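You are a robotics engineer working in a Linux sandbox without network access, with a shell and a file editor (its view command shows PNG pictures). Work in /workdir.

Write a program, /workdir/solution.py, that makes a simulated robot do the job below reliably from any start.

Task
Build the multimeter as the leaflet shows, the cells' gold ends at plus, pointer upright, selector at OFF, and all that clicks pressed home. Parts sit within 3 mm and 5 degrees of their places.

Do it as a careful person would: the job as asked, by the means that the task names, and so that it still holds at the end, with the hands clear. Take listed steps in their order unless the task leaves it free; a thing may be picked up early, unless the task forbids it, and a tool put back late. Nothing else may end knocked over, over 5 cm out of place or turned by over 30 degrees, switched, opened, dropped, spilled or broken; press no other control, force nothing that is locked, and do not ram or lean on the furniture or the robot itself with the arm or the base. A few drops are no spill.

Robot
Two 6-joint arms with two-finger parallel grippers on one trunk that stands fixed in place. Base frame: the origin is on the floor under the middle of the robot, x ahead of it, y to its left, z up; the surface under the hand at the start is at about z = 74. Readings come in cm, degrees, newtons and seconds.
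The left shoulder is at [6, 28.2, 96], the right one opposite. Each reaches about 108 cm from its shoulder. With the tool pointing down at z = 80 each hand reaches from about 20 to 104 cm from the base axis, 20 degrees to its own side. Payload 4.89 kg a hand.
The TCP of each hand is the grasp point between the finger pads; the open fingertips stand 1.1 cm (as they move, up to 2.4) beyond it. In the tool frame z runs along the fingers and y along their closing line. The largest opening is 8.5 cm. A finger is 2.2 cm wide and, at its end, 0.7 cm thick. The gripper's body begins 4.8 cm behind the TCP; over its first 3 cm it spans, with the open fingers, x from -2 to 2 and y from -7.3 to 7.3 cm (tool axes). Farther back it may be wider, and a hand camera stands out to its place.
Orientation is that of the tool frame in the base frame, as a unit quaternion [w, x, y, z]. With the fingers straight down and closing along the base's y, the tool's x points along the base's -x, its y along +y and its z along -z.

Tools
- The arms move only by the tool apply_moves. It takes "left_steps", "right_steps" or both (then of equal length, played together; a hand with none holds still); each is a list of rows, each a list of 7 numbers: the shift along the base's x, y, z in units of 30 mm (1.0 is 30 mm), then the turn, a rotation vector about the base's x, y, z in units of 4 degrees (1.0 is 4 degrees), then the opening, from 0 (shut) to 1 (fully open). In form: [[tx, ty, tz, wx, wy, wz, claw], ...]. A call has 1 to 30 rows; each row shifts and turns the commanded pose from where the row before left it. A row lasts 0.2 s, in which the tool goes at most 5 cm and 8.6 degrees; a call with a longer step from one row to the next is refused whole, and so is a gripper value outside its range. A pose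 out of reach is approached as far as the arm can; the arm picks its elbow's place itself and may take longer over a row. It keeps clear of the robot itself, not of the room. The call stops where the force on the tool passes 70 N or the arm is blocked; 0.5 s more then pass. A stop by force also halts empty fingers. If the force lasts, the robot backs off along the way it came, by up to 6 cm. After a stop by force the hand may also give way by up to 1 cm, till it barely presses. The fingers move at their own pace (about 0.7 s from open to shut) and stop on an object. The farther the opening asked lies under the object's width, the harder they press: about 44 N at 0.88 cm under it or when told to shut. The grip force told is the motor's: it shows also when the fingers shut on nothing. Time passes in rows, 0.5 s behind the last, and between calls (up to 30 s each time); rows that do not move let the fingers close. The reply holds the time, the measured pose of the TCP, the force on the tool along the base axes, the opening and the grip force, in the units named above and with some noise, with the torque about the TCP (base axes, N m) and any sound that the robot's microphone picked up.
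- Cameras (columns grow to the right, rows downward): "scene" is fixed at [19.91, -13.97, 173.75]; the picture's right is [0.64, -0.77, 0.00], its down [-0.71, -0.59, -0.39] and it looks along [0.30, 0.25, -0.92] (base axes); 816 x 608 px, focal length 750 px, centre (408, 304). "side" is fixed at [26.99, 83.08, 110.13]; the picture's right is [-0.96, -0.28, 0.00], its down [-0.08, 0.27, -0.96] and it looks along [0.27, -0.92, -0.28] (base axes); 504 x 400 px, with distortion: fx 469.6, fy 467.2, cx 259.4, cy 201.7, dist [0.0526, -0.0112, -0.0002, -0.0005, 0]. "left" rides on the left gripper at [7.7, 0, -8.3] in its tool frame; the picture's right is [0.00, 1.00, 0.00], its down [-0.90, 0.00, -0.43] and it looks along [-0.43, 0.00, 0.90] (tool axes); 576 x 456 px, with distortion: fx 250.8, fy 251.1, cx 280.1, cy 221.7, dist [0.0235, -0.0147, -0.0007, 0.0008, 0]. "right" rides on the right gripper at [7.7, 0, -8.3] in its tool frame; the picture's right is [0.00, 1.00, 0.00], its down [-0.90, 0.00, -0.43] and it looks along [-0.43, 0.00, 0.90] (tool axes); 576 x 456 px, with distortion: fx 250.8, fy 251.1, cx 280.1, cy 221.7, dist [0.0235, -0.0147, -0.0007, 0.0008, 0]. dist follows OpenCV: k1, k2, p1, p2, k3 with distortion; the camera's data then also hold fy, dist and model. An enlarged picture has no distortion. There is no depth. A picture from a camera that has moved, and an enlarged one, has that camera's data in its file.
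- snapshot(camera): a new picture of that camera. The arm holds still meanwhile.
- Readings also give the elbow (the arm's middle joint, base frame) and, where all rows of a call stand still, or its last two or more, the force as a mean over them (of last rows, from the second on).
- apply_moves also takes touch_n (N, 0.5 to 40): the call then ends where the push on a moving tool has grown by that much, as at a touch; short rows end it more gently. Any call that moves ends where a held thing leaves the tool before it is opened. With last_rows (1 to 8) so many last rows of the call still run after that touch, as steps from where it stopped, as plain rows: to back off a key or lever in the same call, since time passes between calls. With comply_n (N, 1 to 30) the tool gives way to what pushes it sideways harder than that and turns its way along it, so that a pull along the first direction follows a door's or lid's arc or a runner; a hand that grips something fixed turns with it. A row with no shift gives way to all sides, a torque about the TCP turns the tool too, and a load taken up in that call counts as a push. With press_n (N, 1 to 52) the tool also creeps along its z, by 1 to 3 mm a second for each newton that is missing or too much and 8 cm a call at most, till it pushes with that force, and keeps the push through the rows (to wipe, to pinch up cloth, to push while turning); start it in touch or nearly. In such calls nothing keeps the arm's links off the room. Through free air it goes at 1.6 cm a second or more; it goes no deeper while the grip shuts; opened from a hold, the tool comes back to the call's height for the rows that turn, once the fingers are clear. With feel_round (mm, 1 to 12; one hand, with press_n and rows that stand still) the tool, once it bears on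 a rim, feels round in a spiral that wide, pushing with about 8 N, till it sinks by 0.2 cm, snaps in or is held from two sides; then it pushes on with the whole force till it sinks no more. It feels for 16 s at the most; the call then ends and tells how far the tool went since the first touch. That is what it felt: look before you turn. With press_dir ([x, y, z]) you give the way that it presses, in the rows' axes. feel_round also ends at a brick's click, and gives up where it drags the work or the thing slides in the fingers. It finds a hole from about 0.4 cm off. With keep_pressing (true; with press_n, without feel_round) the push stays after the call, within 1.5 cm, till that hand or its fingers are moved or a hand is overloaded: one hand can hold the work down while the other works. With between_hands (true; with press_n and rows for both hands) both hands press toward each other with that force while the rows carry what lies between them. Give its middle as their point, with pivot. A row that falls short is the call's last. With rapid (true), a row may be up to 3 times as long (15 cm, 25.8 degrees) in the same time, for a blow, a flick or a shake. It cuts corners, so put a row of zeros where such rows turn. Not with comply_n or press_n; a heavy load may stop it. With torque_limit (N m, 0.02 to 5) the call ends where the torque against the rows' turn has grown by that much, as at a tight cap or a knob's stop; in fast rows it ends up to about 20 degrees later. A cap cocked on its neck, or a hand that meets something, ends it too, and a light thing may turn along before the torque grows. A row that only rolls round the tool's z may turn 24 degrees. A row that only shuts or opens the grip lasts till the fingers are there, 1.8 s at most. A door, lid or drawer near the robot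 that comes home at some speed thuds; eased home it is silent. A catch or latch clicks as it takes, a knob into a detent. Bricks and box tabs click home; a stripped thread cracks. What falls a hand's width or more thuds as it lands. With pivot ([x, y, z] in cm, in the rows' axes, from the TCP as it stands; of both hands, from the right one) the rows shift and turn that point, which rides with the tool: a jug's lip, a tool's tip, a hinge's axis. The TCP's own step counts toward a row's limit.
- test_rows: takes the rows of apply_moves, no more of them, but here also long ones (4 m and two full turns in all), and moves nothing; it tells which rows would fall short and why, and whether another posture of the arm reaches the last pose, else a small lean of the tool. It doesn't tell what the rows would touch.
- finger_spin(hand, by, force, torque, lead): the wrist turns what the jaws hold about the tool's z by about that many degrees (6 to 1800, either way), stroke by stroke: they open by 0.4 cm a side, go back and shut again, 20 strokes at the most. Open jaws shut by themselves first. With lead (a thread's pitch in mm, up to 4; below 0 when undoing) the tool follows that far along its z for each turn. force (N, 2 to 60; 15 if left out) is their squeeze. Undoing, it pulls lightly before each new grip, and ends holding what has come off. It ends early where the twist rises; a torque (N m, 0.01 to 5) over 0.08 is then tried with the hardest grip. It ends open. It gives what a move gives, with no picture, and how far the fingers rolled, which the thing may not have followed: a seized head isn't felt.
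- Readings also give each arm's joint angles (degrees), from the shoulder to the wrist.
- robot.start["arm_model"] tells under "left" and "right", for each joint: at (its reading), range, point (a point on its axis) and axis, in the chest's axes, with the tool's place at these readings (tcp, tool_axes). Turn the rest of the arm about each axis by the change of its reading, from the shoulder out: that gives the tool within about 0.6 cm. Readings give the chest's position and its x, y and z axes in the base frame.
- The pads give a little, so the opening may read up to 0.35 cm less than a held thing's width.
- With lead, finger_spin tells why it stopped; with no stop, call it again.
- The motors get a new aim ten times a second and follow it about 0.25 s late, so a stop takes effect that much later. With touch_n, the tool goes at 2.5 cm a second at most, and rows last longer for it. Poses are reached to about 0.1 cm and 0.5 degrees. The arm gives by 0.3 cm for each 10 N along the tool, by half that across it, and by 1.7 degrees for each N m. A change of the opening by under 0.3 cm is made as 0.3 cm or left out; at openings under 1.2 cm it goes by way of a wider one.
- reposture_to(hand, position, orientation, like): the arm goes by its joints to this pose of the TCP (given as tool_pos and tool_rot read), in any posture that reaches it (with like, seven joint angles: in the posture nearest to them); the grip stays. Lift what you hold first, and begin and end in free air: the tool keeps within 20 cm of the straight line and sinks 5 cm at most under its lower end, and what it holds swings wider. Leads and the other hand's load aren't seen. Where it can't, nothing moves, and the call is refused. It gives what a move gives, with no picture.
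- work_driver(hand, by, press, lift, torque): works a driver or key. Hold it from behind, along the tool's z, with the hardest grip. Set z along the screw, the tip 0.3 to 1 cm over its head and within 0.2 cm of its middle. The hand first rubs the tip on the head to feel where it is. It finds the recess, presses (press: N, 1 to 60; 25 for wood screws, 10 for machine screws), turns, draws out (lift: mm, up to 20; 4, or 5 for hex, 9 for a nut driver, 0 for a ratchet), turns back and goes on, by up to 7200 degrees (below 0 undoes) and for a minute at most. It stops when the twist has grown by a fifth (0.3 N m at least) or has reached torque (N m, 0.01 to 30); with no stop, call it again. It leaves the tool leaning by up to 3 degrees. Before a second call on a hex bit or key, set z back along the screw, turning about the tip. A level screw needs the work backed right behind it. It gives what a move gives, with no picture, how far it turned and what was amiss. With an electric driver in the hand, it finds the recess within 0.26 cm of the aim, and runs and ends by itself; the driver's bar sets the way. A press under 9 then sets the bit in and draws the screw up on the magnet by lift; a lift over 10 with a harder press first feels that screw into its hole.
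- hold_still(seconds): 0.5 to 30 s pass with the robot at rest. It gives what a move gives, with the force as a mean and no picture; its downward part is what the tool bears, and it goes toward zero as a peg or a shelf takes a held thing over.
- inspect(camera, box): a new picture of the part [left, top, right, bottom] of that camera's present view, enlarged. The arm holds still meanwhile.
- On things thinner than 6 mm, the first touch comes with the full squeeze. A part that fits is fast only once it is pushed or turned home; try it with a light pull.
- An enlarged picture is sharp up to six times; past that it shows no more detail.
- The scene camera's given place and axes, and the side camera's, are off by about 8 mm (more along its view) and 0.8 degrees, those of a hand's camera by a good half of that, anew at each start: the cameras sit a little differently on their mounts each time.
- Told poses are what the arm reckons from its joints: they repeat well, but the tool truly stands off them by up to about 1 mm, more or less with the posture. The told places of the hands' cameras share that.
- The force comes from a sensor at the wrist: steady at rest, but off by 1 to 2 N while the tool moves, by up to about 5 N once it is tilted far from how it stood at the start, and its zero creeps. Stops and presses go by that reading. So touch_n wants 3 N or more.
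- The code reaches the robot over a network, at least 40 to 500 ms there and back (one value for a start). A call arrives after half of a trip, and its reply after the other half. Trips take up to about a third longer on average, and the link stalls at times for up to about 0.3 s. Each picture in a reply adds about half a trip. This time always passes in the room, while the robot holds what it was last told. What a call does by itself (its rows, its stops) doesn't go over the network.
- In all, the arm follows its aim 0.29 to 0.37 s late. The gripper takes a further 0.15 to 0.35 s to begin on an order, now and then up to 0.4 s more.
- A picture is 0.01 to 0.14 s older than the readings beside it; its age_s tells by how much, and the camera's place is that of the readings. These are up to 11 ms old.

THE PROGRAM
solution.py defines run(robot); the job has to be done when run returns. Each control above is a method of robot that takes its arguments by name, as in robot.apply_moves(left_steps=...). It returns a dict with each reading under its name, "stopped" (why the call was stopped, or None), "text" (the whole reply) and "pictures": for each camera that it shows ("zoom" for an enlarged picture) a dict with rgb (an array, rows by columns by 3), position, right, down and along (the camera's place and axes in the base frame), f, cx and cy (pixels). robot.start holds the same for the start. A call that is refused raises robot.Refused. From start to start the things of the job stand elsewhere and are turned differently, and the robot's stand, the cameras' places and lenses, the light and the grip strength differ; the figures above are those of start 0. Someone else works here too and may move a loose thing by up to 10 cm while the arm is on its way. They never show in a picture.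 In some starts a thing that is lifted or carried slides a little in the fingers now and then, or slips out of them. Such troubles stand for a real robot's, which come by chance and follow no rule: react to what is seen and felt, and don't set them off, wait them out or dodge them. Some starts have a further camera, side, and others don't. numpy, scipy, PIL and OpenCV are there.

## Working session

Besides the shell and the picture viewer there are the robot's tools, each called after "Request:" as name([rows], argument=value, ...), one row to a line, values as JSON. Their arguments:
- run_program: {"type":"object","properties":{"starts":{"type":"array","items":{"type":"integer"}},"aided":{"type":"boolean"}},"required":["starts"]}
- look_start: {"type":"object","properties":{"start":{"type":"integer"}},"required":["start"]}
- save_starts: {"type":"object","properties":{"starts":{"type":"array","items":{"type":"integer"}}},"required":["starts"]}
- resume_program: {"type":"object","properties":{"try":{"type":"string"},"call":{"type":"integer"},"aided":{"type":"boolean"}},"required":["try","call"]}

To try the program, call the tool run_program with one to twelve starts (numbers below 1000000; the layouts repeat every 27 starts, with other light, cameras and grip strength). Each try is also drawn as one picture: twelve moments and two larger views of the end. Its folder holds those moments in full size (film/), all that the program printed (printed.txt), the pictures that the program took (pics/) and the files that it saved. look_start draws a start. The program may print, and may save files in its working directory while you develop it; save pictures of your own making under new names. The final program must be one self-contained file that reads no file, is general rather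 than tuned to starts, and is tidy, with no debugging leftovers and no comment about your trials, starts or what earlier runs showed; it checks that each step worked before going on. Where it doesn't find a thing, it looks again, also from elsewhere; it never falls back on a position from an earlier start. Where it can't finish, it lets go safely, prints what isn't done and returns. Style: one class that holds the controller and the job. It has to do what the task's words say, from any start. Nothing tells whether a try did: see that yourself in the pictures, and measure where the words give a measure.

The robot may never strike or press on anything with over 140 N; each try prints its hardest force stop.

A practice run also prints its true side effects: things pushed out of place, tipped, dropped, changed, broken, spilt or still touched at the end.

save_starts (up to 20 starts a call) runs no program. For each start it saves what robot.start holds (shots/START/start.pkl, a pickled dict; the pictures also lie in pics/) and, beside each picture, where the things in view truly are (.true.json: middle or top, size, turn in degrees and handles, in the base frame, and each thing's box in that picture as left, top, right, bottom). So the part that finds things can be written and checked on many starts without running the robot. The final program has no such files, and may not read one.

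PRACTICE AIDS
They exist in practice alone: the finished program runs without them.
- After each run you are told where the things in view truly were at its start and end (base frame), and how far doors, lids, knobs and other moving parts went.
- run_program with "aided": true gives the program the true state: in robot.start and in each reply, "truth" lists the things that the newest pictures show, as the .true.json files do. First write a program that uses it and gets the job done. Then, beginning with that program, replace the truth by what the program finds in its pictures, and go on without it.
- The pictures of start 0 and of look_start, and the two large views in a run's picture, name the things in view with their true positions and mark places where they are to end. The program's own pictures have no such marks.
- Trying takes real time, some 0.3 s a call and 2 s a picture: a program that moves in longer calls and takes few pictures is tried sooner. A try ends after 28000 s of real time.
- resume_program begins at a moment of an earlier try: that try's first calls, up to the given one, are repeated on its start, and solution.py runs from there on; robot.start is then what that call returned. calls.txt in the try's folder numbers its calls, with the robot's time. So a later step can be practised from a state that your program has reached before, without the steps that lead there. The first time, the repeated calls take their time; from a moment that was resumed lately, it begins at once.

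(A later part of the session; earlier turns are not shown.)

```bash
cd /workdir && cat src/a_geo.py src/b_kit.py
```

```text
"""Builds the multimeter kit with two arms. Lengths are in cm, angles in degrees."""
import functools
import itertools
from types import SimpleNamespace as Record

import cv2
import numpy as np
from scipy.spatial.transform import Rotation

X, Y, Z = np.eye(3)


# ---------------------------------------------------------------- rigid motions

def turn(axis, angle):
    return Rotation.from_rotvec(np.radians(angle) * np.asarray(axis, float)).as_matrix()


def frame(place=(0, 0, 0), axes=np.eye(3)):
    pose = np.eye(4)
    pose[:3, :3], pose[:3, 3] = axes, place
    return pose


def inverse(pose):
    return frame(-pose[:3, :3].T @ pose[:3, 3], pose[:3, :3].T)


def carry(pose, points):
    return np.asarray(points, float) @ pose[:3, :3].T + pose[:3, 3]


def shifted(pose, shift):
    return frame(pose[:3, 3] + shift, pose[:3, :3])


def unit(vectors):
    return vectors / (np.linalg.norm(vectors, axis=-1, keepdims=True) + 1e-12)


def rotation_vector(axes):
    return np.degrees(Rotation.from_matrix(axes).as_rotvec())


def angle_between(a, b):
    return np.degrees(np.arccos(np.clip(np.sum(unit(a) * unit(b), -1), -1, 1)))


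def swing(a, b):
    """The shortest turn that takes direction a to direction b."""
    axis = np.cross(a, b)
    if np.linalg.norm(axis) < 1e-6:
        axis = np.cross(a, X if abs(a[0]) < 0.7 else Y)
    return turn(unit(axis), angle_between(a, b))


# ---------------------------------------------------------------- shapes

def box(tone, x, y, z, bevel=0.0, flat=False):
    """A block over three ranges; a number stands for a range about zero. Flat ones are print."""
    ranges = np.array([(-r / 2, r / 2) if np.isscalar(r) else sorted(r) for r in (x, y, z)], float)
    return Record(tone=tone, round=False, centre=ranges.mean(1), half=np.ptp(ranges, axis=1) / 2,
                  axes=np.eye(3), bevel=bevel * np.ones(3), flat=flat)


def rod(tone, diameter, span, at=(0, 0), bevel=0.0, flat=False, along=Z):
    """A cylinder that spans a range along z (placed at x, y) or along x (placed at y, z)."""
    axes = np.eye(3) if along[2] else np.array([Y, Z, X]).T
    half = np.array([diameter / 2, diameter / 2, abs(span[1] - span[0]) / 2])
    return Record(tone=tone, round=True, centre=axes @ [*at, np.mean(span)], half=half,
                  axes=axes, bevel=bevel * np.ones(3), flat=flat)


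def walls(tone, length, width, thick, z, at=(0, 0), bevel=0.0):
    x, y = at
    return [wall for s in (-1, 1) for wall in (
        box(tone, (x - length / 2, x + length / 2), (y + s * width / 2, y + s * (width / 2 - thick)), z, bevel),
        box(tone, (x + s * length / 2, x + s * (length / 2 - thick)), (y - width / 2, y + width / 2), z, bevel))]


def stack(solids):
    return Record(**{key: np.array([getattr(s, key) for s in solids]) for key in vars(solids[0])})


def placed(solids, pose):
    return Record(**{**vars(solids), 'centre': carry(pose, solids.centre), 'axes': pose[:3, :3] @ solids.axes})


def joined(groups):
    return Record(**{key: np.concatenate([getattr(g, key) for g in groups]) for key in vars(groups[0])})


def chosen(group, which):
    return Record(**{key: value[which] for key, value in vars(group).items()})


def gaps(solids, points):
    """Signed distances, solids by points."""
    axes = solids.axes.transpose(0, 2, 1)
    local = np.abs(axes.astype('f4') @ points.T.astype('f4') - (axes @ solids.centre[..., None]).astype('f4'))
    curved = solids.round
    local[curved, 0] = np.hypot(local[curved, 0], local[curved, 1])
    local[curved, 1] = -9
    over = local - solids.half[..., None].astype('f4')
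    return np.sqrt(np.sum(np.maximum(over, 0) ** 2, 1)) + np.minimum(over.max(1), 0)


def nearby(solids, point, reach):
    return chosen(solids, ~solids.flat & (gaps(solids, point[None])[:, 0] < reach))


def depths(solids, eye, rays):
    """How many ray lengths from the eye each solid begins (solids by rays), inf for a miss."""
    axes, half = solids.axes.transpose(0, 2, 1), solids.half[..., None].astype('f4')
    start = (axes @ (eye - solids.centre)[..., None]).astype('f4')
    way = axes.astype('f4') @ rays.T.astype('f4')
    way[np.abs(way) < 1e-7] = 1e-7
    middle, reach = -start / way, half / np.abs(way)
    curved = solids.round
    if curved.any():
        s, w = start[curved, :2], way[curved, :2]
        square = np.sum(w * w, 1)
        room = (half[curved, 0] ** 2 - (s[:, 0] * w[:, 1] - s[:, 1] * w[:, 0]) ** 2 / square) / square
        middle[curved, :2] = (-np.sum(s * w, 1) / square)[:, None]
        reach[curved, :2] = np.where(room > 0, np.sqrt(np.abs(room)), -1)[:, None]
    near, far = (middle - reach).max(1), (middle + reach).min(1)
    return np.where((near < far) & (near > 0), near, np.inf)


def spaced(half, step):
    count = max(1, int(round(2 * half / step)))
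    return ((np.arange(count) + 0.5) / count * 2 - 1) * half


def edges_of(solid, step):
    """Edge samples: point on the core under the bevel, tangent, the two faces' normals, bevel, and
    whether it is a cylinder's flank, whose outline depends on the eye."""
    rows, half = [], solid.half
    if solid.round:
        bevel = solid.bevel[0]
        for a in np.radians(spaced(180, min(20, np.degrees(step / half[0])))):
            out = np.array([np.cos(a), np.sin(a), 0])
            rows += [(out * (half[0] - bevel) + s * Z * (half[2] - bevel), np.cross(Z, out), out, s * Z, bevel, 0)
                     for s in (-1, 1)]
        if not solid.flat:
            rows += [(z * Z, s * Z, X, -X, half[0], 1) for z in spaced(half[2] - bevel, step) for s in (-1, 1)]
    else:
        for (t, a, b), sa, sb in itertools.product(((X, Y, Z), (Y, Z, X), (Z, X, Y)), (-1, 1), (-1, 1)):
            bevel, length = solid.bevel @ t, half @ t - max(solid.bevel @ a, solid.bevel @ b)
            corner = (sa * a + sb * b) * (half - bevel)
            if length > 0.04:
                rows += [(corner + u * t, t, sa * a, sb * b, bevel, 0) for u in spaced(length, step)]
    core, tangent, one, two, radius, flank = (np.array(column) for column in zip(*rows))
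    axes = solid.axes.T
    return Record(core=core @ axes + solid.centre, tangent=tangent @ axes, one=one @ axes, two=two @ axes,
                  radius=radius, flank=flank > 0, tone=np.full(len(rows), solid.tone))


def skin_of(solid, step):
    """Points all over a solid's surface."""
    lines = [np.linspace(-h, h, int(np.ceil(2 * h / step)) + 1) for h in solid.half]
    points = np.stack(np.meshgrid(*lines), -1).reshape(-1, 3)
    points = points[(np.abs(points) > solid.half - 1e-6).any(1)]
    if solid.round:
        points[:, :2] = unit(points[:, :2]) * np.abs(points[:, :2]).max(1, keepdims=True)
    return points @ solid.axes.T + solid.centre


def shape(solids, step=0.12):
    """A thing's model: its solids, the edges that show on it and points on its surface."""
    group, shown = stack(solids), []
    for number, solid in enumerate(solids):
        edge = edges_of(solid, step)
        if solid.flat:
            thin = solid.axes[:, np.argmin(solid.half)]
            outward = thin * np.sign(thin @ solid.centre)
            edge = chosen(edge, np.maximum(edge.one @ outward, edge.two @ outward) > 0.9)
            edge.one = edge.two = np.tile(outward, (len(edge.core), 1))
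        elif len(solids) > 1:
            others = chosen(group, (np.arange(len(solids)) != number) & ~group.flat)
            sharp = edge.core + edge.radius[:, None] * (edge.one + edge.two)
            alike = (others.tone == solid.tone)[:, None]
            above, beside, under = (gaps(others, sharp + 0.02 * way) < 0 for way in
                                    (edge.one + edge.two, edge.one - edge.two, edge.two - edge.one))
            edge = chosen(edge, edge.flank | ~(above | (beside | under) & alike).any(0))
        shown.append(edge)
    skin = np.concatenate([skin_of(s, 2 * step) for s in solids if not s.flat])
    middle = (skin.min(0) + skin.max(0)) / 2
    return Record(solids=group, edges=joined(shown), skin=skin, middle=middle,
                  radius=float(np.linalg.norm(skin - middle, axis=1).max()))


def merged(pieces):
    """One model made of several, each at its pose. It turns about the first one's middle."""
    edges = [Record(**{**vars(model.edges), 'core': carry(pose, model.edges.core),
                       **{key: getattr(model.edges, key) @ pose[:3, :3].T for key in ('tangent', 'one', 'two')}})
             for model, pose in pieces]
    return Record(solids=joined([placed(model.solids, pose) for model, pose in pieces]), edges=joined(edges),
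                  middle=pieces[0][0].middle)


# ---------------------------------------------------------------- the kit and the bench

MAT, TABLE, WOOD, RED, BLUE, GOLD, ORANGE, GREEN, WHITE, STEEL, GREY, SLATE, DARK, BLACK = range(14)
PAIR = (-1, 1)


def around(middle, width):
    return middle - width / 2, middle + width / 2


def disc(tone, diameter, z, at=(0, 0)):
    return rod(tone, diameter, around(z, 0.01), at, flat=True)


def cradle(tone, x, y, gap, width, bed, top):
    """A U-shaped holder for something that lies along x."""
    return [box(tone, around(x, 0.42), around(y, gap), (0.1, bed), 0.03)] + [
        box(tone, around(x, 0.6), (y + s * gap / 2, y + s * width / 2), (0.1, top), 0.04) for s in PAIR]


def case_solids():
    solids = [box(DARK, 12.3, 17.0, (0.05, 0.4))] + walls(DARK, 12.4, 17.1, 0.2, (0.05, 1.03))
    solids += walls(DARK, 5.4, 2.28, 0.24, (0.1, 1.03), (0, -4.5)) + walls(DARK, 4.16, 2.56, 0.24, (0.1, 0.94), (0, 4.6))
    solids += [box(STEEL, around(x, 0.2), around(-6.85, 0.89), (0.1, 1.92)) for x in (-5.39, 0, 5.39)]
    for s in PAIR:
        solids += [box(DARK, 12.1, around(2.76 * s, 0.28), (0.1, 0.93))]
        for at, shoulder, top in (((4.7 * s, 0), 1.19, 1.92), ((4.4 * s, 6.6), 2.18, 2.83)):
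            solids += [rod(DARK, 0.8, (0.1, shoulder), at, 0.02), rod(DARK, 0.4, (0.1, top), at, 0.14)]
        for x in (0.8, 4.6):
            solids += cradle(DARK, s * x, -6.85, 1.54, 2.1, 0.66, 1.6)
    return solids


def board_solids():
    solids = [box(GREEN, 10.4, 4.2, (0, 0.3), 0.02), rod(STEEL, 0.6, (0.1, 3.28), (-0.3, 0), 0.15),
              rod(WHITE, 1.93, (0.1, 0.7), (-3.1, -1.0)), disc(GREEN, 1.45, 0.7, (-3.1, -1.0))]
    solids += walls(WHITE, 1.93, 1.93, 0.24, (0.1, 0.7), (2.7, 0))
    solids += [disc(GOLD, 0.26, 0.3, (1.55 * np.sin(a) - 0.3, 1.55 * np.cos(a))) for a in np.radians(range(0, 360, 20))]
    return solids + [part for x in (-4.65, -2.25) for part in cradle(STEEL, x, 1.2, 0.71, 1.3, 0.69, 1.04)]


def bench_solids():
    """The mat with its wooden holders, and the tray, peg board and spools beside it."""
    solids = [box(MAT, 66, (-19.5, 13.5), (-0.9, 0), 0.15), box(WOOD, around(-25.5, 6.5), (-7.4, 5.3), (-0.1, 0.33)),
              box(WOOD, (-28.1, -12.95), around(-14, 3.14), (-0.1, 0.35)),
              box(WOOD, (10.3, 27.55), around(-15.5, 2.74), (-0.1, 0.35)),
              box(WOOD, (35.7, 56), (-9.7, -1.9), (-0.9, -0.45))]
    solids += walls(WOOD, 20.3, 22, 0.45, (-0.9, 2.65), (45.85, 9.1))
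    for s in PAIR:
        solids += [box(WOOD, around(2.5 * s - 25.5, 0.8), (-7.2, 5.2), (-0.8, 1.28), 0.08),
                   rod(WOOD, 1.8, (0.1, 1.2), (23.5 + 2.5 * s, -15.5)), rod(WOOD, 1.6, (-0.8, 3.3), (42.9 + 3.9 * s, -6.3)),
                   rod(ORANGE, 5.1, (-0.9, -0.65), (41.9 + 3.9 * s, -16.1)), rod(STEEL, 4.3, (-0.8, 3.6), (41.9 + 3.9 * s, -16.1)),
                   rod(ORANGE, 5.1, (3.5, 3.8), (41.9 + 3.9 * s, -16.1))]
        solids += cradle(WOOD, 15.05 + 1.2 * s, -15.5, 0.72, 1.26, 0.8, 1.15)
        for x in (-25, -16):
            solids += cradle(WOOD, x + 1.6 * s, -14, 1.52, 2.08, 0.89, 1.64)
    return solids


def jack_solids(tone):
    return [rod(tone, 1.4, (0.7, 1.9), bevel=0.08), rod(GOLD, 0.77, (0, 1.0), bevel=0.12), disc(BLACK, 0.42, 1.9)]


def room_solids(bench, leaflet):
    """All that stands fixed: the bench, the table under it, the leaning leaflet and the robot's trunk."""
    ground = stack([box(MAT, 66, (-19.5, 13.5), (-6, -0.01)), box(TABLE, 160, (-24, 50), (-6, -0.9))])
    return joined([placed(SHAPES['bench'].solids, bench), placed(ground, bench),
                   placed(stack([box(WHITE, 80, (0, 12), (0, 31))]), leaflet @ frame(axes=turn(X, -30))),
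                   stack([box(DARK, (-20, 14), 66, (0, 106))])])


CELL = shape([rod(BLUE, 1.45, (-2.5, 1.0), bevel=0.03), rod(GOLD, 1.45, (1.0, 2.38), bevel=0.03),
              rod(STEEL, 0.56, (2.0, 2.5), bevel=0.03)])
SHAPES = dict(
    case=shape(case_solids(), 0.25),
    first_cell=CELL, second_cell=CELL,
    movement=shape([box(GREY, 3.6, 1.98, (0, 1.6), 0.08), rod(GOLD, 0.4, (1.0, 2.68), (0, -0.4), 0.1)]
                   + [box(ORANGE, 1.78, around(0.99 * s, 0.01), (0.42, 1.2), flat=True) for s in PAIR]),
    battery=shape([box(RED, 4.8, 1.7, (0, 2.6), 0.1)], 0.15),
    board=shape(board_solids(), 0.15),
    trimmer=shape([box(BLUE, 1.4, 1.4, (0, 1.3), 0.06), rod(STEEL, 0.6, (1.0, 2.98), bevel=0.14)], 0.1),
    buzzer=shape([rod(BLACK, 1.4, (0, 1.4), bevel=0.08), disc(STEEL, 0.25, 1.4)], 0.1),
    fuse=shape([rod(WHITE, 0.56, (-1.5, 1.5))] + [rod(STEEL, 0.6, (s, 1.58 * s), bevel=0.03) for s in PAIR], 0.1),
    rotor=shape([rod(WHITE, 2.46, (0, 1.2))] + [disc(BLACK, 0.65, z) for z in (-0.001, 1.2)]),
    scale=shape([box(WHITE, 10.4, 4.4, (0, 0.25), 0.02), disc(BLACK, 0.64, 0.25, (0, -1.4))]
                + [disc(BLACK, 0.5, 0.25, (4.4 * s, 1.0)) for s in PAIR], 0.15),
    pointer=shape([rod(RED, 1.3, (0, 0.9), bevel=0.03), box(RED, 0.15, (0, 3.3), (0.16, 0.29))], 0.1),
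    panel=shape([box(BLACK, 11.7, 5.2, (0, 3.2), 0.03), disc(RED, 1.92, 3.2, (4.6, 1.3)), disc(BLACK, 1.92, 3.2, (4.6, -1.3))]
                + [disc(BLACK, 0.72, 3.2, (x, 0)) for x in (-0.3, 2.7)], 0.2),
    window=shape(walls(GREY, 11.7, 5.2, 0.24, (0, 4.38), bevel=0.02) + [box(GREY, 11.2, 4.7, around(4.2, 0.01), flat=True)], 0.25),
    cover=shape([box(DARK, 11.7, 5.2, (0, 3.2), 0.03), box(DARK, 4.7, 1.2, (1.0, 4.3), 0.08)], 0.2),
    red_jack=shape(jack_solids(RED), 0.1),
    black_jack=shape(jack_solids(BLACK), 0.1),
    wheel=shape([rod(GOLD, 1.7, (0, 1.4), bevel=0.1), disc(BLACK, 0.65, -0.001)], 0.1),
    selector=shape([rod(SLATE, 3.4, (0, 1.1), bevel=0.08), box(SLATE, 0.9, 3.15, (0.5, 2.12), 0.08),
                    box(WHITE, 0.21, (0.3, 1.5), around(2.12, 0.01), flat=True)]),
    bench=shape(bench_solids(), 0.5))


# ---------------------------------------------------------------- the gripper

FULL_WIDTH = 8.53
CAMERA = np.array([7.7, 0, -8.3])


def tip_reach(width):
    """How far the fingertips stand beyond the TCP at this opening."""
    return np.sqrt(5.749 ** 2 - (width / 2 - 0.57) ** 2) - 3.35


def pad_solids(width):
    tip = tip_reach(width)
    return [box(tone, 2.2, (s * (width / 2 + a), s * (width / 2 + b)), (tip - 3.75, tip), (0, 0.5, 0))
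            for s in PAIR for tone, a, b in ((BLACK, 0, 0.155), (GREY, 0.155, 0.655))]


def gripper_solids(width):
    tip, inner = tip_reach(width), width / 2
    solids = pad_solids(width)
    for s in PAIR:
        solids += [box(BLACK, 1.6, (s * (inner + 0.6), s * (inner + 1.3)), (tip - 4.5, tip - 0.6)),
                   box(BLACK, 2.8, (s * (inner + 0.4), s * (inner + 2.6)), (tip - 6.0, tip - 3.4))]
    return solids + [box(BLACK, 4, 2 * (4.9 + 0.28 * width), (-8.5, -4.6)), rod(BLACK, 8.4, (-24, -6.5)),
                     box(BLACK, (-5.6, 0), 4, (-12.5, -8.3))]


def camera_solid():
    return box(BLACK, (5.6, 10.6), 4.4, (-13, -7.4))
```

```bash
cd /workdir && cat src/f_job.py
```

```text
# ---------------------------------------------------------------- the job

def seat(base, place, entry, axes=np.eye(3)):
    """Where a part sits on its base, and how far above that it first meets it."""
    return Record(base=base, pose=frame(place, axes), entry=entry)


ALONG_X = turn(Y, 90)
# The leaflet's steps, in order.
SEATS = dict(
    first_cell=seat('case', (-2.7, -6.85, 1.38), 1.3, ALONG_X), second_cell=seat('case', (2.7, -6.85, 1.38), 1.3, ALONG_X),
    movement=seat('case', (0, 4.6, 0.4), 0.55), battery=seat('case', (0, -4.5, 0.4), 0.65),
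    board=seat('case', (0, 0, 1.2), 0.75), trimmer=seat('board', (2.7, 0, 0.3), 0.4),
    buzzer=seat('board', (-3.1, -1.0, 0.3), 0.4), fuse=seat('board', (-3.45, 1.2, 0.99), 0.35, ALONG_X),
    rotor=seat('board', (-0.3, 0, 0.3), 3.0), scale=seat('case', (0, 5.6, 2.2), 0.9),
    pointer=seat('movement', (0, -0.4, 2.05), 0.65), panel=seat('case', (0, 0, 0.4), 4.1),
    window=seat('case', (0, 5.55, 0.4), 3.3), cover=seat('case', (0, -5.55, 0.4), 3.3),
    red_jack=seat('panel', (4.6, 1.3, 2.5), 0.7), black_jack=seat('panel', (4.6, -1.3, 2.5), 0.7),
    wheel=seat('trimmer', (0, 0, 2.1), 0.9), selector=seat('board', (-0.3, 0, 2.4), 0.9))
SIDES = ('left', 'right')
DOWN = turn(Y, 180)
FINE = (0.2, 0.14, 0.1, 0.07, 0.05, 0.04)


def other(side):
    return SIDES[side == 'left']


def rows_along(start, poses, opening, pace):
    rows = []
    for pose in poses:
        shift, spin = pose[:3, 3] - start[:3, 3], rotation_vector(pose[:3, :3] @ start[:3, :3].T)
        count = int(np.ceil(max(np.linalg.norm(shift) / pace, np.linalg.norm(spin) / 8, 0.1)))
        rows += [[*(shift / 3 / count), *(spin / 4 / count), opening]] * count
        start = pose
    return rows


def camera_pose(picture):
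    axes = np.array([picture[key] for key in ('right', 'down', 'along')]).T
    return frame(picture['position'], Rotation.from_matrix(axes).as_matrix())


def nearest_equivalent(kind, goal, pose):
    """Of the poses that are as good as the goal, the one closest to the given pose."""
    goals = goal @ symmetries(kind)
    goal = goals[np.argmax(np.sum(goals[:, :3, :3] * pose[:3, :3], (1, 2)))]
    return frame(goal[:3, 3], swing(pose[:3, 2], goal[:3, 2]) @ pose[:3, :3]) if FOLDS.get(kind, 1) > 4 else goal


def levelled(model, pose):
    """The pose without the small lean that a fit leaves on a part that lies flat."""
    middle, limit = carry(pose, model.middle), np.degrees(0.12 / model.radius) + 0.5
    upright = np.argmax(np.abs(pose[2, :3]))
    axis = pose[:3, upright] * np.sign(pose[2, upright])
    options = (swing(axis, Z), swing(pose[:3, 2], unit(pose[:3, 2] * (1, 1, 0))))
    for spin in options[:1 + (upright != 2)]:
        if np.linalg.norm(rotation_vector(spin)) < limit:
            return frame(middle + spin @ (pose[:3, 3] - middle), spin @ pose[:3, :3])
    return pose


class MeterBuilder:
    """Finds the kit's parts with the hand cameras and fits them one by one. While one hand sets a
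    part in, the other one looks on from the side."""

    def __init__(self, robot):
        self.robot, self.readings = robot, robot.start
        self.hands = {}
        for side in SIDES:
            picture = robot.start['pictures'][side]
            self.hands[side] = Record(
                chain=arm_chain(robot.start, side), camera=inverse(self.tool(side)) @ camera_pose(picture), mount=np.eye(4),
                focal=picture['f'], centre=np.array([picture['cx'], picture['cy']]), size=np.array(picture['rgb'].shape[1::-1]),
                tint=None, opening=1.0, load=None)
        self.bench = self.leaflet = None
        self.parts, self.seated = {}, ['case']

    # ------------------------------------------------------------ readings and what is known of the room

    def tool(self, side):
        return tool_pose(self.readings, side)

    def width(self, side):
        return float(np.clip(self.readings[side + '_width'], 0, FULL_WIDTH))

    def arm(self, side):
        chain = self.hands[side].chain
        return posture(chain, np.array(self.readings[side + '_joint angles'])[chain.real])

    def gripper(self, side):
        return placed(stack(gripper_solids(self.width(side))), self.tool(side))

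    def arm_solids(self, side):
        return joined([self.gripper(side), placed(stack([camera_solid()]), self.tool(side)), limbs(self.arm(side))])

    def solids(self, *without):
        return joined([room_solids(self.bench, self.leaflet)] + [
            placed(SHAPES[kind].solids, pose) for kind, pose in self.parts.items() if kind not in without])

    def middle(self, kind):
        return carry(self.parts[kind], SHAPES[kind].middle)

    def seat_of(self, kind):
        return self.parts[SEATS[kind].base] @ SEATS[kind].pose

    # ------------------------------------------------------------ moving

    def play(self, rows, **options):
        """Plays rows for one or both hands. Tells why the robot stopped early, if it did."""
        length = max(len(some) for some in rows.values())
        rows = {side + '_steps': [[float(v) for v in row] for row in some + [[0] * 6 + some[-1][6:]] * (length - len(some))]
                for side, some in rows.items()}
        for first in range(0, length, 30):
            self.readings = self.robot.apply_moves(**{key: some[first:first + 30] for key, some in rows.items()}, **options)
            if self.readings['stopped']:
                return self.readings['stopped']
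        return None

    def follow(self, paths, pace=4.0):
        stop = self.play({side: rows_along(self.tool(side), poses, self.hands[side].opening, pace) for side, poses in paths.items()})
        if stop:
            raise RuntimeError(stop)

    def shift(self, side, way, pace=1.0, **options):
        return self.play({side: rows_along(np.eye(4), [frame(way)], self.hands[side].opening, pace)}, **options)

    def set_width(self, side, width):
        self.hands[side].opening = float(np.clip(width / FULL_WIDTH, 0, 1))
        self.shift(side, 0 * Z)

    def lower(self, side, depth, gentle=1.0, touch=4.0):
        """Goes straight down, the last stretch slowly, and ends at a touch."""
        path = [frame(-max(depth - gentle, 0) * Z), frame(-depth * Z)]
        opening = self.hands[side].opening
        rows = rows_along(np.eye(4), path[:1], opening, 0.5) + rows_along(path[0], path[1:], opening, 0.1)
        return self.play({side: rows}, touch_n=touch)

    def route(self, side, goal):
        """The lowest free way to the goal: up, across and down."""
        hand, start, here = self.hands[side], self.tool(side), self.arm(side)
        there = posture_for(hand.chain, goal)
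        if there is None:
            return None
        count = 2 + int(max(np.linalg.norm((goal - start)[:2, 3]) / 4, np.abs(there.angles - here.angles).max() / 15))
        shares = np.linspace(0, 1, count)
        axes = [posture(hand.chain, here.angles + share * (there.angles - here.angles)).tool[:3, :3] for share in shares]
        axes[0], axes[-1] = start[:3, :3], goal[:3, :3]
        partner = self.arm_solids(other(side))
        solids = joined([self.solids(hand.load and hand.load.kind), partner])
        solids, width = chosen(solids, ~solids.flat), max(self.width(side), hand.opening * FULL_WIDTH)
        cargo = carry(inverse(hand.load.hold), SHAPES[hand.load.kind].skin[::3]) if hand.load else np.zeros((1, 3))

        def free(poses, solids, margin):
            arm = here
            for pose in poses:
                arm = posture_for(hand.chain, pose, arm.angles)
                if not arm or min(clearance(arm, width, 0, solids), gaps(solids, carry(pose, cargo)).min()) < margin:
                    return False
            return True

        for rise in (0, 1, 2, 3.5, 5.5, 8, 12, 17, 23):
            height = max(start[2, 3], goal[2, 3]) + rise
            across = [frame((*(start + share * (goal - start))[:2, 3], height), turned) for share, turned in zip(shares, axes)]
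            if free(across, solids, 0.9):
                legs = [[shifted(end, lift * Z) for lift in np.arange(4, height - end[2, 3], 4)] for end in (start, goal)]
                if all(free(leg, partner, 0.9) for leg in legs):
                    return across[:1] + across + across[-1:] + [goal]
        return None

    def travel(self, side, goal):
        path = self.route(side, goal)
        if path is None:
            raise RuntimeError(f'no free way for the {side} hand')
        self.follow({side: path}, 3.0 if self.hands[side].load else 4.5)

    def parking(self, side):
        return frame(carry(self.bench, (42 * PAIR[side == 'right'], -5, 27)), DOWN)

    def park(self, side):
        if np.linalg.norm((self.tool(side) - self.parking(side))[:3, 3]) > 2:
            self.travel(side, self.parking(side))

    # ------------------------------------------------------------ looking

    def picture(self, side, corners):
        hand = self.hands[side]
        shot = self.robot.inspect(camera=side, box=[int(round(v)) for v in corners])['pictures']['zoom']
        view = Record(side=side, pose=camera_pose(shot) @ hand.mount, focal=shot['f'], centre=np.array([shot['cx'], shot['cy']]),
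                      image=cv2.GaussianBlur(shot['rgb'].astype('f4'), (0, 0), 0.8),
                      hand=joined([self.gripper(side), self.arm_solids(other(side))]))
        if hand.tint is not None:
            view.white = mat_colour(view, hand.tint)
        return view

    def look(self, side, point, half):
        """An enlarged picture that shows about so far on each side of the point."""
        hand = self.hands[side]
        whole = Record(pose=self.tool(side) @ hand.camera @ hand.mount, focal=hand.focal, centre=hand.centre)
        depth = (point - whole.pose[:3, 3]) @ whole.pose[:3, 2]
        extent = hand.size / 2 * np.clip(half * hand.focal / depth / (hand.size[1] / 2), 1 / 6, 0.99)
        middle = np.clip(pixels(whole, point), extent, hand.size - extent)
        return self.picture(side, [*(middle - extent), *(middle + extent)])

    def above(self, point, height, yaw):
        """The pose of a downward tool whose camera stands this high over the point."""
        axes = turn(Z, yaw) @ DOWN
        return frame(point + height * Z - axes @ CAMERA, axes)

    def calibrate(self):
        """Finds how each camera sits, from the finger pads, and then the mat and the leaflet."""
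        self.follow({side: [shifted(self.tool(side), (116 - self.tool(side)[2, 3]) * Z), frame((44, y, 118), DOWN)]
                     for side, y in zip(SIDES, (22, -22))})
        pad_views = {side: [] for side in SIDES}
        for opening, corners in ((0.3, (205, 225, 355, 343)), (1.0, (140, 215, 420, 390))):
            for hand in self.hands.values():
                hand.opening = opening
            self.play({side: [[0] * 6 + [opening]] for side in SIDES})
            for side in SIDES:
                view = self.picture(side, corners)
                view.marks = [body(shape(pad_solids(self.width(side)), 0.1), self.tool(side))]
                pad_views[side].append(view)
        for side, hand in self.hands.items():
            hand.mount = mount_from_pads(pad_views[side])[1]
            for view in pad_views[side]:
                view.pose = view.pose @ hand.mount
        views = [self.picture(side, (60, 0, 500, 340)) for side in SIDES]
        self.bench = find_mat(views)
        self.leaflet = find_leaflet(views, self.bench)
        for view in views:
            self.hands[view.side].tint = mat_tint([view], self.bench)
        return pad_views['left'] + pad_views['right']

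    def survey(self, height=33, yaw=75):
        """Pictures of the whole bench from above, half of them with the hands turned round."""
        views = []
        for x, y, way in ((-28, -13, -1), (-9, -13, -1), (-9, 5, 1), (-28, 5, 1)):
            goals = {side: self.above(carry(self.bench, (x + beside, y, 0)), height, way * yaw) for side, beside in zip(SIDES, (0, 37))}
            halfway = {side: frame((goal + self.tool(side))[:3, 3] / 2, DOWN) for side, goal in goals.items()}
            self.follow({side: [halfway[side]] * bool(np.trace(goal[:3, :3] @ self.tool(side)[:3, :3].T) < 1) + [goal]
                         for side, goal in goals.items()})
            views += [self.picture(side, (148, 0, 412, 208)) for side in SIDES]
        return views

    def identify(self, views, groups):
        for kinds in groups:
            kinds = [kind for kind in kinds if kind not in self.parts]
            for fit in tell_apart(kinds, views, self.bench, self.solids()) if kinds else []:
                self.parts[fit.kind] = levelled(fit.model, fit.pose)

    def tune(self, views):
        """Refines the cameras' mounts together with the bench and the large parts."""
        bodies = [body(SHAPES[kind], pose, ((0.5, 0.5, 0.1), (0.3, 0.3, 3))) for kind, pose in self.parts.items()]
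        bodies.append(body(SHAPES['bench'], self.bench, ((0.5, 0.5, 0.1), (0.05, 0.05, 1))))
        rigs = [rig([view for view in views if view.side == side], (0.3, 0.6)) for side in SIDES]
        adjust(bodies, rigs, (0.4, 0.3) + FINE)
        self.bench = levelled(SHAPES['bench'], bodies[-1].pose)
        self.parts = {kind: thing.pose for kind, thing in zip(self.parts, bodies)}
        for side, cameras in zip(SIDES, rigs):
            self.hands[side].mount = self.hands[side].mount @ cameras.offset
        for view in views:
            view.pose = view.pose @ rigs[SIDES.index(view.side)].offset

    def get_ready(self):
        pad_views = self.calibrate()
        views = self.survey()
        bench = body(SHAPES['bench'], self.bench, ((1, 1, 0.05), (0.05, 0.05, 2)))
        adjust([bench], [rig(views)], (0.8, 0.5, 0.3, 0.2))
        self.bench = bench.pose
        self.identify(views, LOOKALIKES[:4])
        self.tune(views + pad_views)
        self.identify(views, LOOKALIKES)
        for side in SIDES:
            self.park(side)

    def look_closely(self, kind):
        """Looks at a loose part from straight above, and brings it and its neighbours up to date."""
        point, model = self.middle(kind), SHAPES[kind]
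        side = SIDES[int(carry(inverse(self.bench), point)[0] > 0)]
        self.park(other(side))
        self.hands[side].opening = 1.0
        self.travel(side, self.above(point, 20, 0))
        view = self.look(side, point, model.radius + 3.5)
        known = self.solids(kind)
        fits = [rate(kind, self.parts[kind], [view], known), recognise(kind, point, [view], known)]
        fit = max(fits, key=lambda thing: thing.merit + 0.05 * (thing is fits[0]))
        if fit.merit < 0.4:
            raise RuntimeError(f'the {kind} is not where it was')
        self.parts[kind] = levelled(model, fit.pose)
        return view

    # ------------------------------------------------------------ handling a part

    def plan(self, kind):
        """A transfer that brings the part to its seat or, failing that, nearer to lying as it has to."""
        model, pose, goal = SHAPES[kind], self.parts[kind], self.seat_of(kind)
        solids, chains = self.solids(kind), {side: hand.chain for side, hand in self.hands.items()}
        up = goal[2, :3]
        tilt = min(angle_between(same[2, :3], up) for same in pose @ symmetries(kind))
        pinned = kind.endswith('jack')

        def seats(_):
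            lifts = [lift for lift in (0, 0.15, 0.3) if lift < SEATS[kind].entry - 0.15]
            poses = np.array([shifted(same, lift * Z) for lift in lifts for same in goal @ symmetries(kind)])
            return poses, np.repeat(2 * np.array(lifts), len(poses) // len(lifts)), 2.0

        def rests(grasp):
            closing, stand = grasp.axes[:, 1], swing(up, Z)
            ways = [(stand @ turn(closing, a), 0.012 * abs(a)) for a in (0, -12, 12, -24, 24) if not pinned]
            ways += [(stand @ turn(closing, a), 1.5) for a in (-105, -90, 90, 105) if tilt > 110 or pinned]
            ways += [(swing(same[2, :3], Z), 3.0) for same in [pose] if not pinned]
            poses = np.array([rests_at(model, spot, axes) for axes, _ in ways])
            return poses.reshape(-1, 4, 4), np.repeat([cost for _, cost in ways], poses.shape[1]), 1.0

        plan = plan_transfer(kind, pose, seats, solids, chains) if tilt < 55 or pinned else None
        if plan:
            plan.final = True
            return plan
        spot = free_spot(self.bench, solids, self.middle(kind))
        plan = plan_transfer(kind, pose, rests, solids, chains)
        if plan is None:
            raise RuntimeError(f'no grip on the {kind}')
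        plan.final = False
        return plan

    def pick(self, kind, plan, top_view):
        side, model, hand = plan.side, SHAPES[kind], self.hands[plan.side]
        goal = plan.take.part @ plan.hold
        spare = next((s for s in (0.6, 0.45, 0.3) if clearance(plan.take.arm, plan.width, s, self.solids(kind)) > min(plan.take.gap, 0.25) - 0.05), SPARE)
        self.park(other(side))
        hand.opening = (plan.width + 2 * spare) / FULL_WIDTH
        height = carry(self.parts[kind], model.skin)[:, 2].max() + 1.5 - carry(goal, tip_reach(plan.width) * Z)[2]
        self.travel(side, shifted(goal, height * Z))
        view = self.look(side, self.middle(kind), model.radius + 1.5)
        thing = body(model, plan.take.part, (0.2, 5))
        adjust([thing], [rig([view]), rig([top_view], (0.03, 0.1))], FINE, nearby(self.solids(kind), self.middle(kind), model.radius + 6))
        if thing.match < 0.4:
            raise RuntimeError(f'the {kind} is not where it was')
        self.parts[kind] = levelled(model, thing.pose)
        goal = self.parts[kind] @ plan.hold
        self.follow({side: [shifted(goal, height * Z)]})
        if self.lower(side, self.tool(side)[2, 3] - goal[2, 3], 0.6):
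            self.shift(side, 0.15 * Z)
        self.set_width(side, plan.width - 0.9)
        if abs(self.width(side) - plan.width + 0.12) > 0.35:
            raise RuntimeError(f'the fingers did not close on the {kind}')
        hand.load = Record(kind=kind, hold=shifted(plan.hold, plan.hold[:3, :3] @ ((inverse(goal) @ self.tool(side))[:3, 3] * (1, 0, 1))), width=plan.width)
        self.follow({side: [shifted(self.tool(side), 1.5 * Z)]}, 0.5)

    def release(self, side):
        """Opens the fingers a little and draws them up."""
        hand = self.hands[side]
        load, hand.load = hand.load, None
        self.parts[load.kind] = self.tool(side) @ inverse(load.hold)
        self.set_width(side, load.width + 2 * SPARE)
        top = carry(self.parts[load.kind], SHAPES[load.kind].skin)[:, 2].max()
        rise = top + 1.8 - carry(self.tool(side), tip_reach(load.width) * Z)[2]
        self.follow({side: [shifted(self.tool(side), rise * Z)]}, 0.6)

    def put_down(self, plan):
        side, load = plan.side, self.hands[plan.side].load
        goal = plan.put.part @ load.hold
        self.travel(side, shifted(goal, 2 * Z))
        self.lower(side, self.tool(side)[2, 3] - goal[2, 3] + 0.1, 0.6)
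        self.release(side)

    def watch(self, side, kind, pose):
        """Brings the free hand to where its camera sees the held part from another direction."""
        model, helper = SHAPES[kind], other(side)
        point, outward = carry(pose, model.middle), PAIR[helper == 'left']
        first = unit(carry(self.tool(side), CAMERA) - point)
        screens = joined([self.solids(kind), self.arm_solids(side)])
        screens, options = chosen(screens, ~screens.flat), []
        for bearing, slope in itertools.product(range(20, 141, 15), (28, 40, 55)):
            way = turn(Z, bearing * outward) @ turn(Y, -slope) @ X
            eye = Record(pose=frame(point + 33 * way, swing(Z, -way)), focal=1, centre=np.full(2, 50), image=np.zeros((99, 99)))
            shown = len(outline(model, pose, eye, screens).points) / len(model.edges.core)
            options.append((-(shown + 0.02) * np.linalg.norm(np.cross(way, first)), way))
        self.hands[helper].opening = 1.0
        for _, way in sorted(options, key=lambda option: option[0]):
            for roll in (0, 60, -60, 110, -110):
                sideways = unit(np.cross(Z, way))
                axes = np.array([np.cross(sideways, -way), sideways, -way]).T @ turn(Z, roll)
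                arm = posture_for(self.hands[helper].chain, frame(point + 33 * way - axes @ CAMERA, axes))
                if arm and min(clearance(shifted_arm, FULL_WIDTH, 0, screens) for shifted_arm in [arm]) > 3:
                    path = self.route(helper, arm.tool)
                    if path:
                        self.follow({helper: path}, 4.5)
                        return
        raise RuntimeError('no place to look on from')

    def sight(self, side, kind, thing):
        """Fits a part and the meter to both hands' pictures, in the frame of the working hand's camera."""
        model = SHAPES[kind]
        views = [self.look(hand, middle_of(thing), model.radius + 2.2) for hand in (side, other(side))]
        case = self.parts['case']
        pieces = [(SHAPES[name], inverse(case) @ self.parts[name]) for name in self.seated]
        meter = body(merged(pieces), case, ((0.3, 0.3, 0.08), (0.2, 0.2, 1)))
        rigs = [rig(views[:1]), rig(views[1:], (0.1, 0.3))]
        adjust([meter, thing], rigs, (0.3,) + FINE)
        for name, (_, pose) in zip(self.seated, pieces):
            self.parts[name] = meter.pose @ pose
        return thing

    def align(self, side, height):
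        """Brings the held part right over its seat, at this height."""
        load = self.hands[side].load
        for _ in range(4):
            tool = self.tool(side)
            thing = self.sight(side, load.kind, body(SHAPES[load.kind], tool @ inverse(load.hold), ((0.2, 0.1, 0.2), (1.5, 6, 1.5)), tool[:3, :3]))
            load.hold = inverse(thing.pose) @ tool
            goal = shifted(nearest_equivalent(load.kind, self.seat_of(load.kind), thing.pose), height * Z)
            error = np.linalg.norm((carry(goal, SHAPES[load.kind].skin) - carry(thing.pose, SHAPES[load.kind].skin))[:, :2], axis=1).max()
            self.follow({side: [goal @ load.hold]}, 0.5)
            if error < 0.08:
                return

    def insert(self, kind, plan):
        side, load, entry = plan.side, self.hands[plan.side].load, SEATS[kind].entry
        goal = nearest_equivalent(kind, self.seat_of(kind), plan.put.part)
        lift = (plan.put.part - goal)[2, 3]
        self.travel(side, shifted(goal, (entry + 0.6) * Z) @ load.hold)
        self.watch(side, kind, shifted(goal, (entry + 0.6) * Z))
        self.align(side, entry + 0.3)
        self.lower(side, entry + 0.3 - lift + 0.1, 1.0, 6)
        self.push(side, kind)
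        self.release(side)
        thing = self.sight(side, kind, body(SHAPES[kind], self.parts[kind], (0.3, 5)))
        self.parts[kind] = thing.pose
        self.seated.append(kind)

    def push(self, side, kind):
        for force in (15, 30, 45):
            self.shift(side, 0 * Z, press_n=force, press_dir=[0, 0, -1])
        self.shift(side, 1.2 * Z, 0.3)

    def fit(self, kind):
        for _ in range(4):
            view = self.look_closely(kind)
            plan = self.plan(kind)
            self.pick(kind, plan, view)
            if plan.final:
                self.insert(kind, plan)
                return
            self.put_down(plan)

    def build(self):
        self.get_ready()
        for kind in SEATS:
            self.fit(kind)


def run(robot):
    MeterBuilder(robot).build()
```

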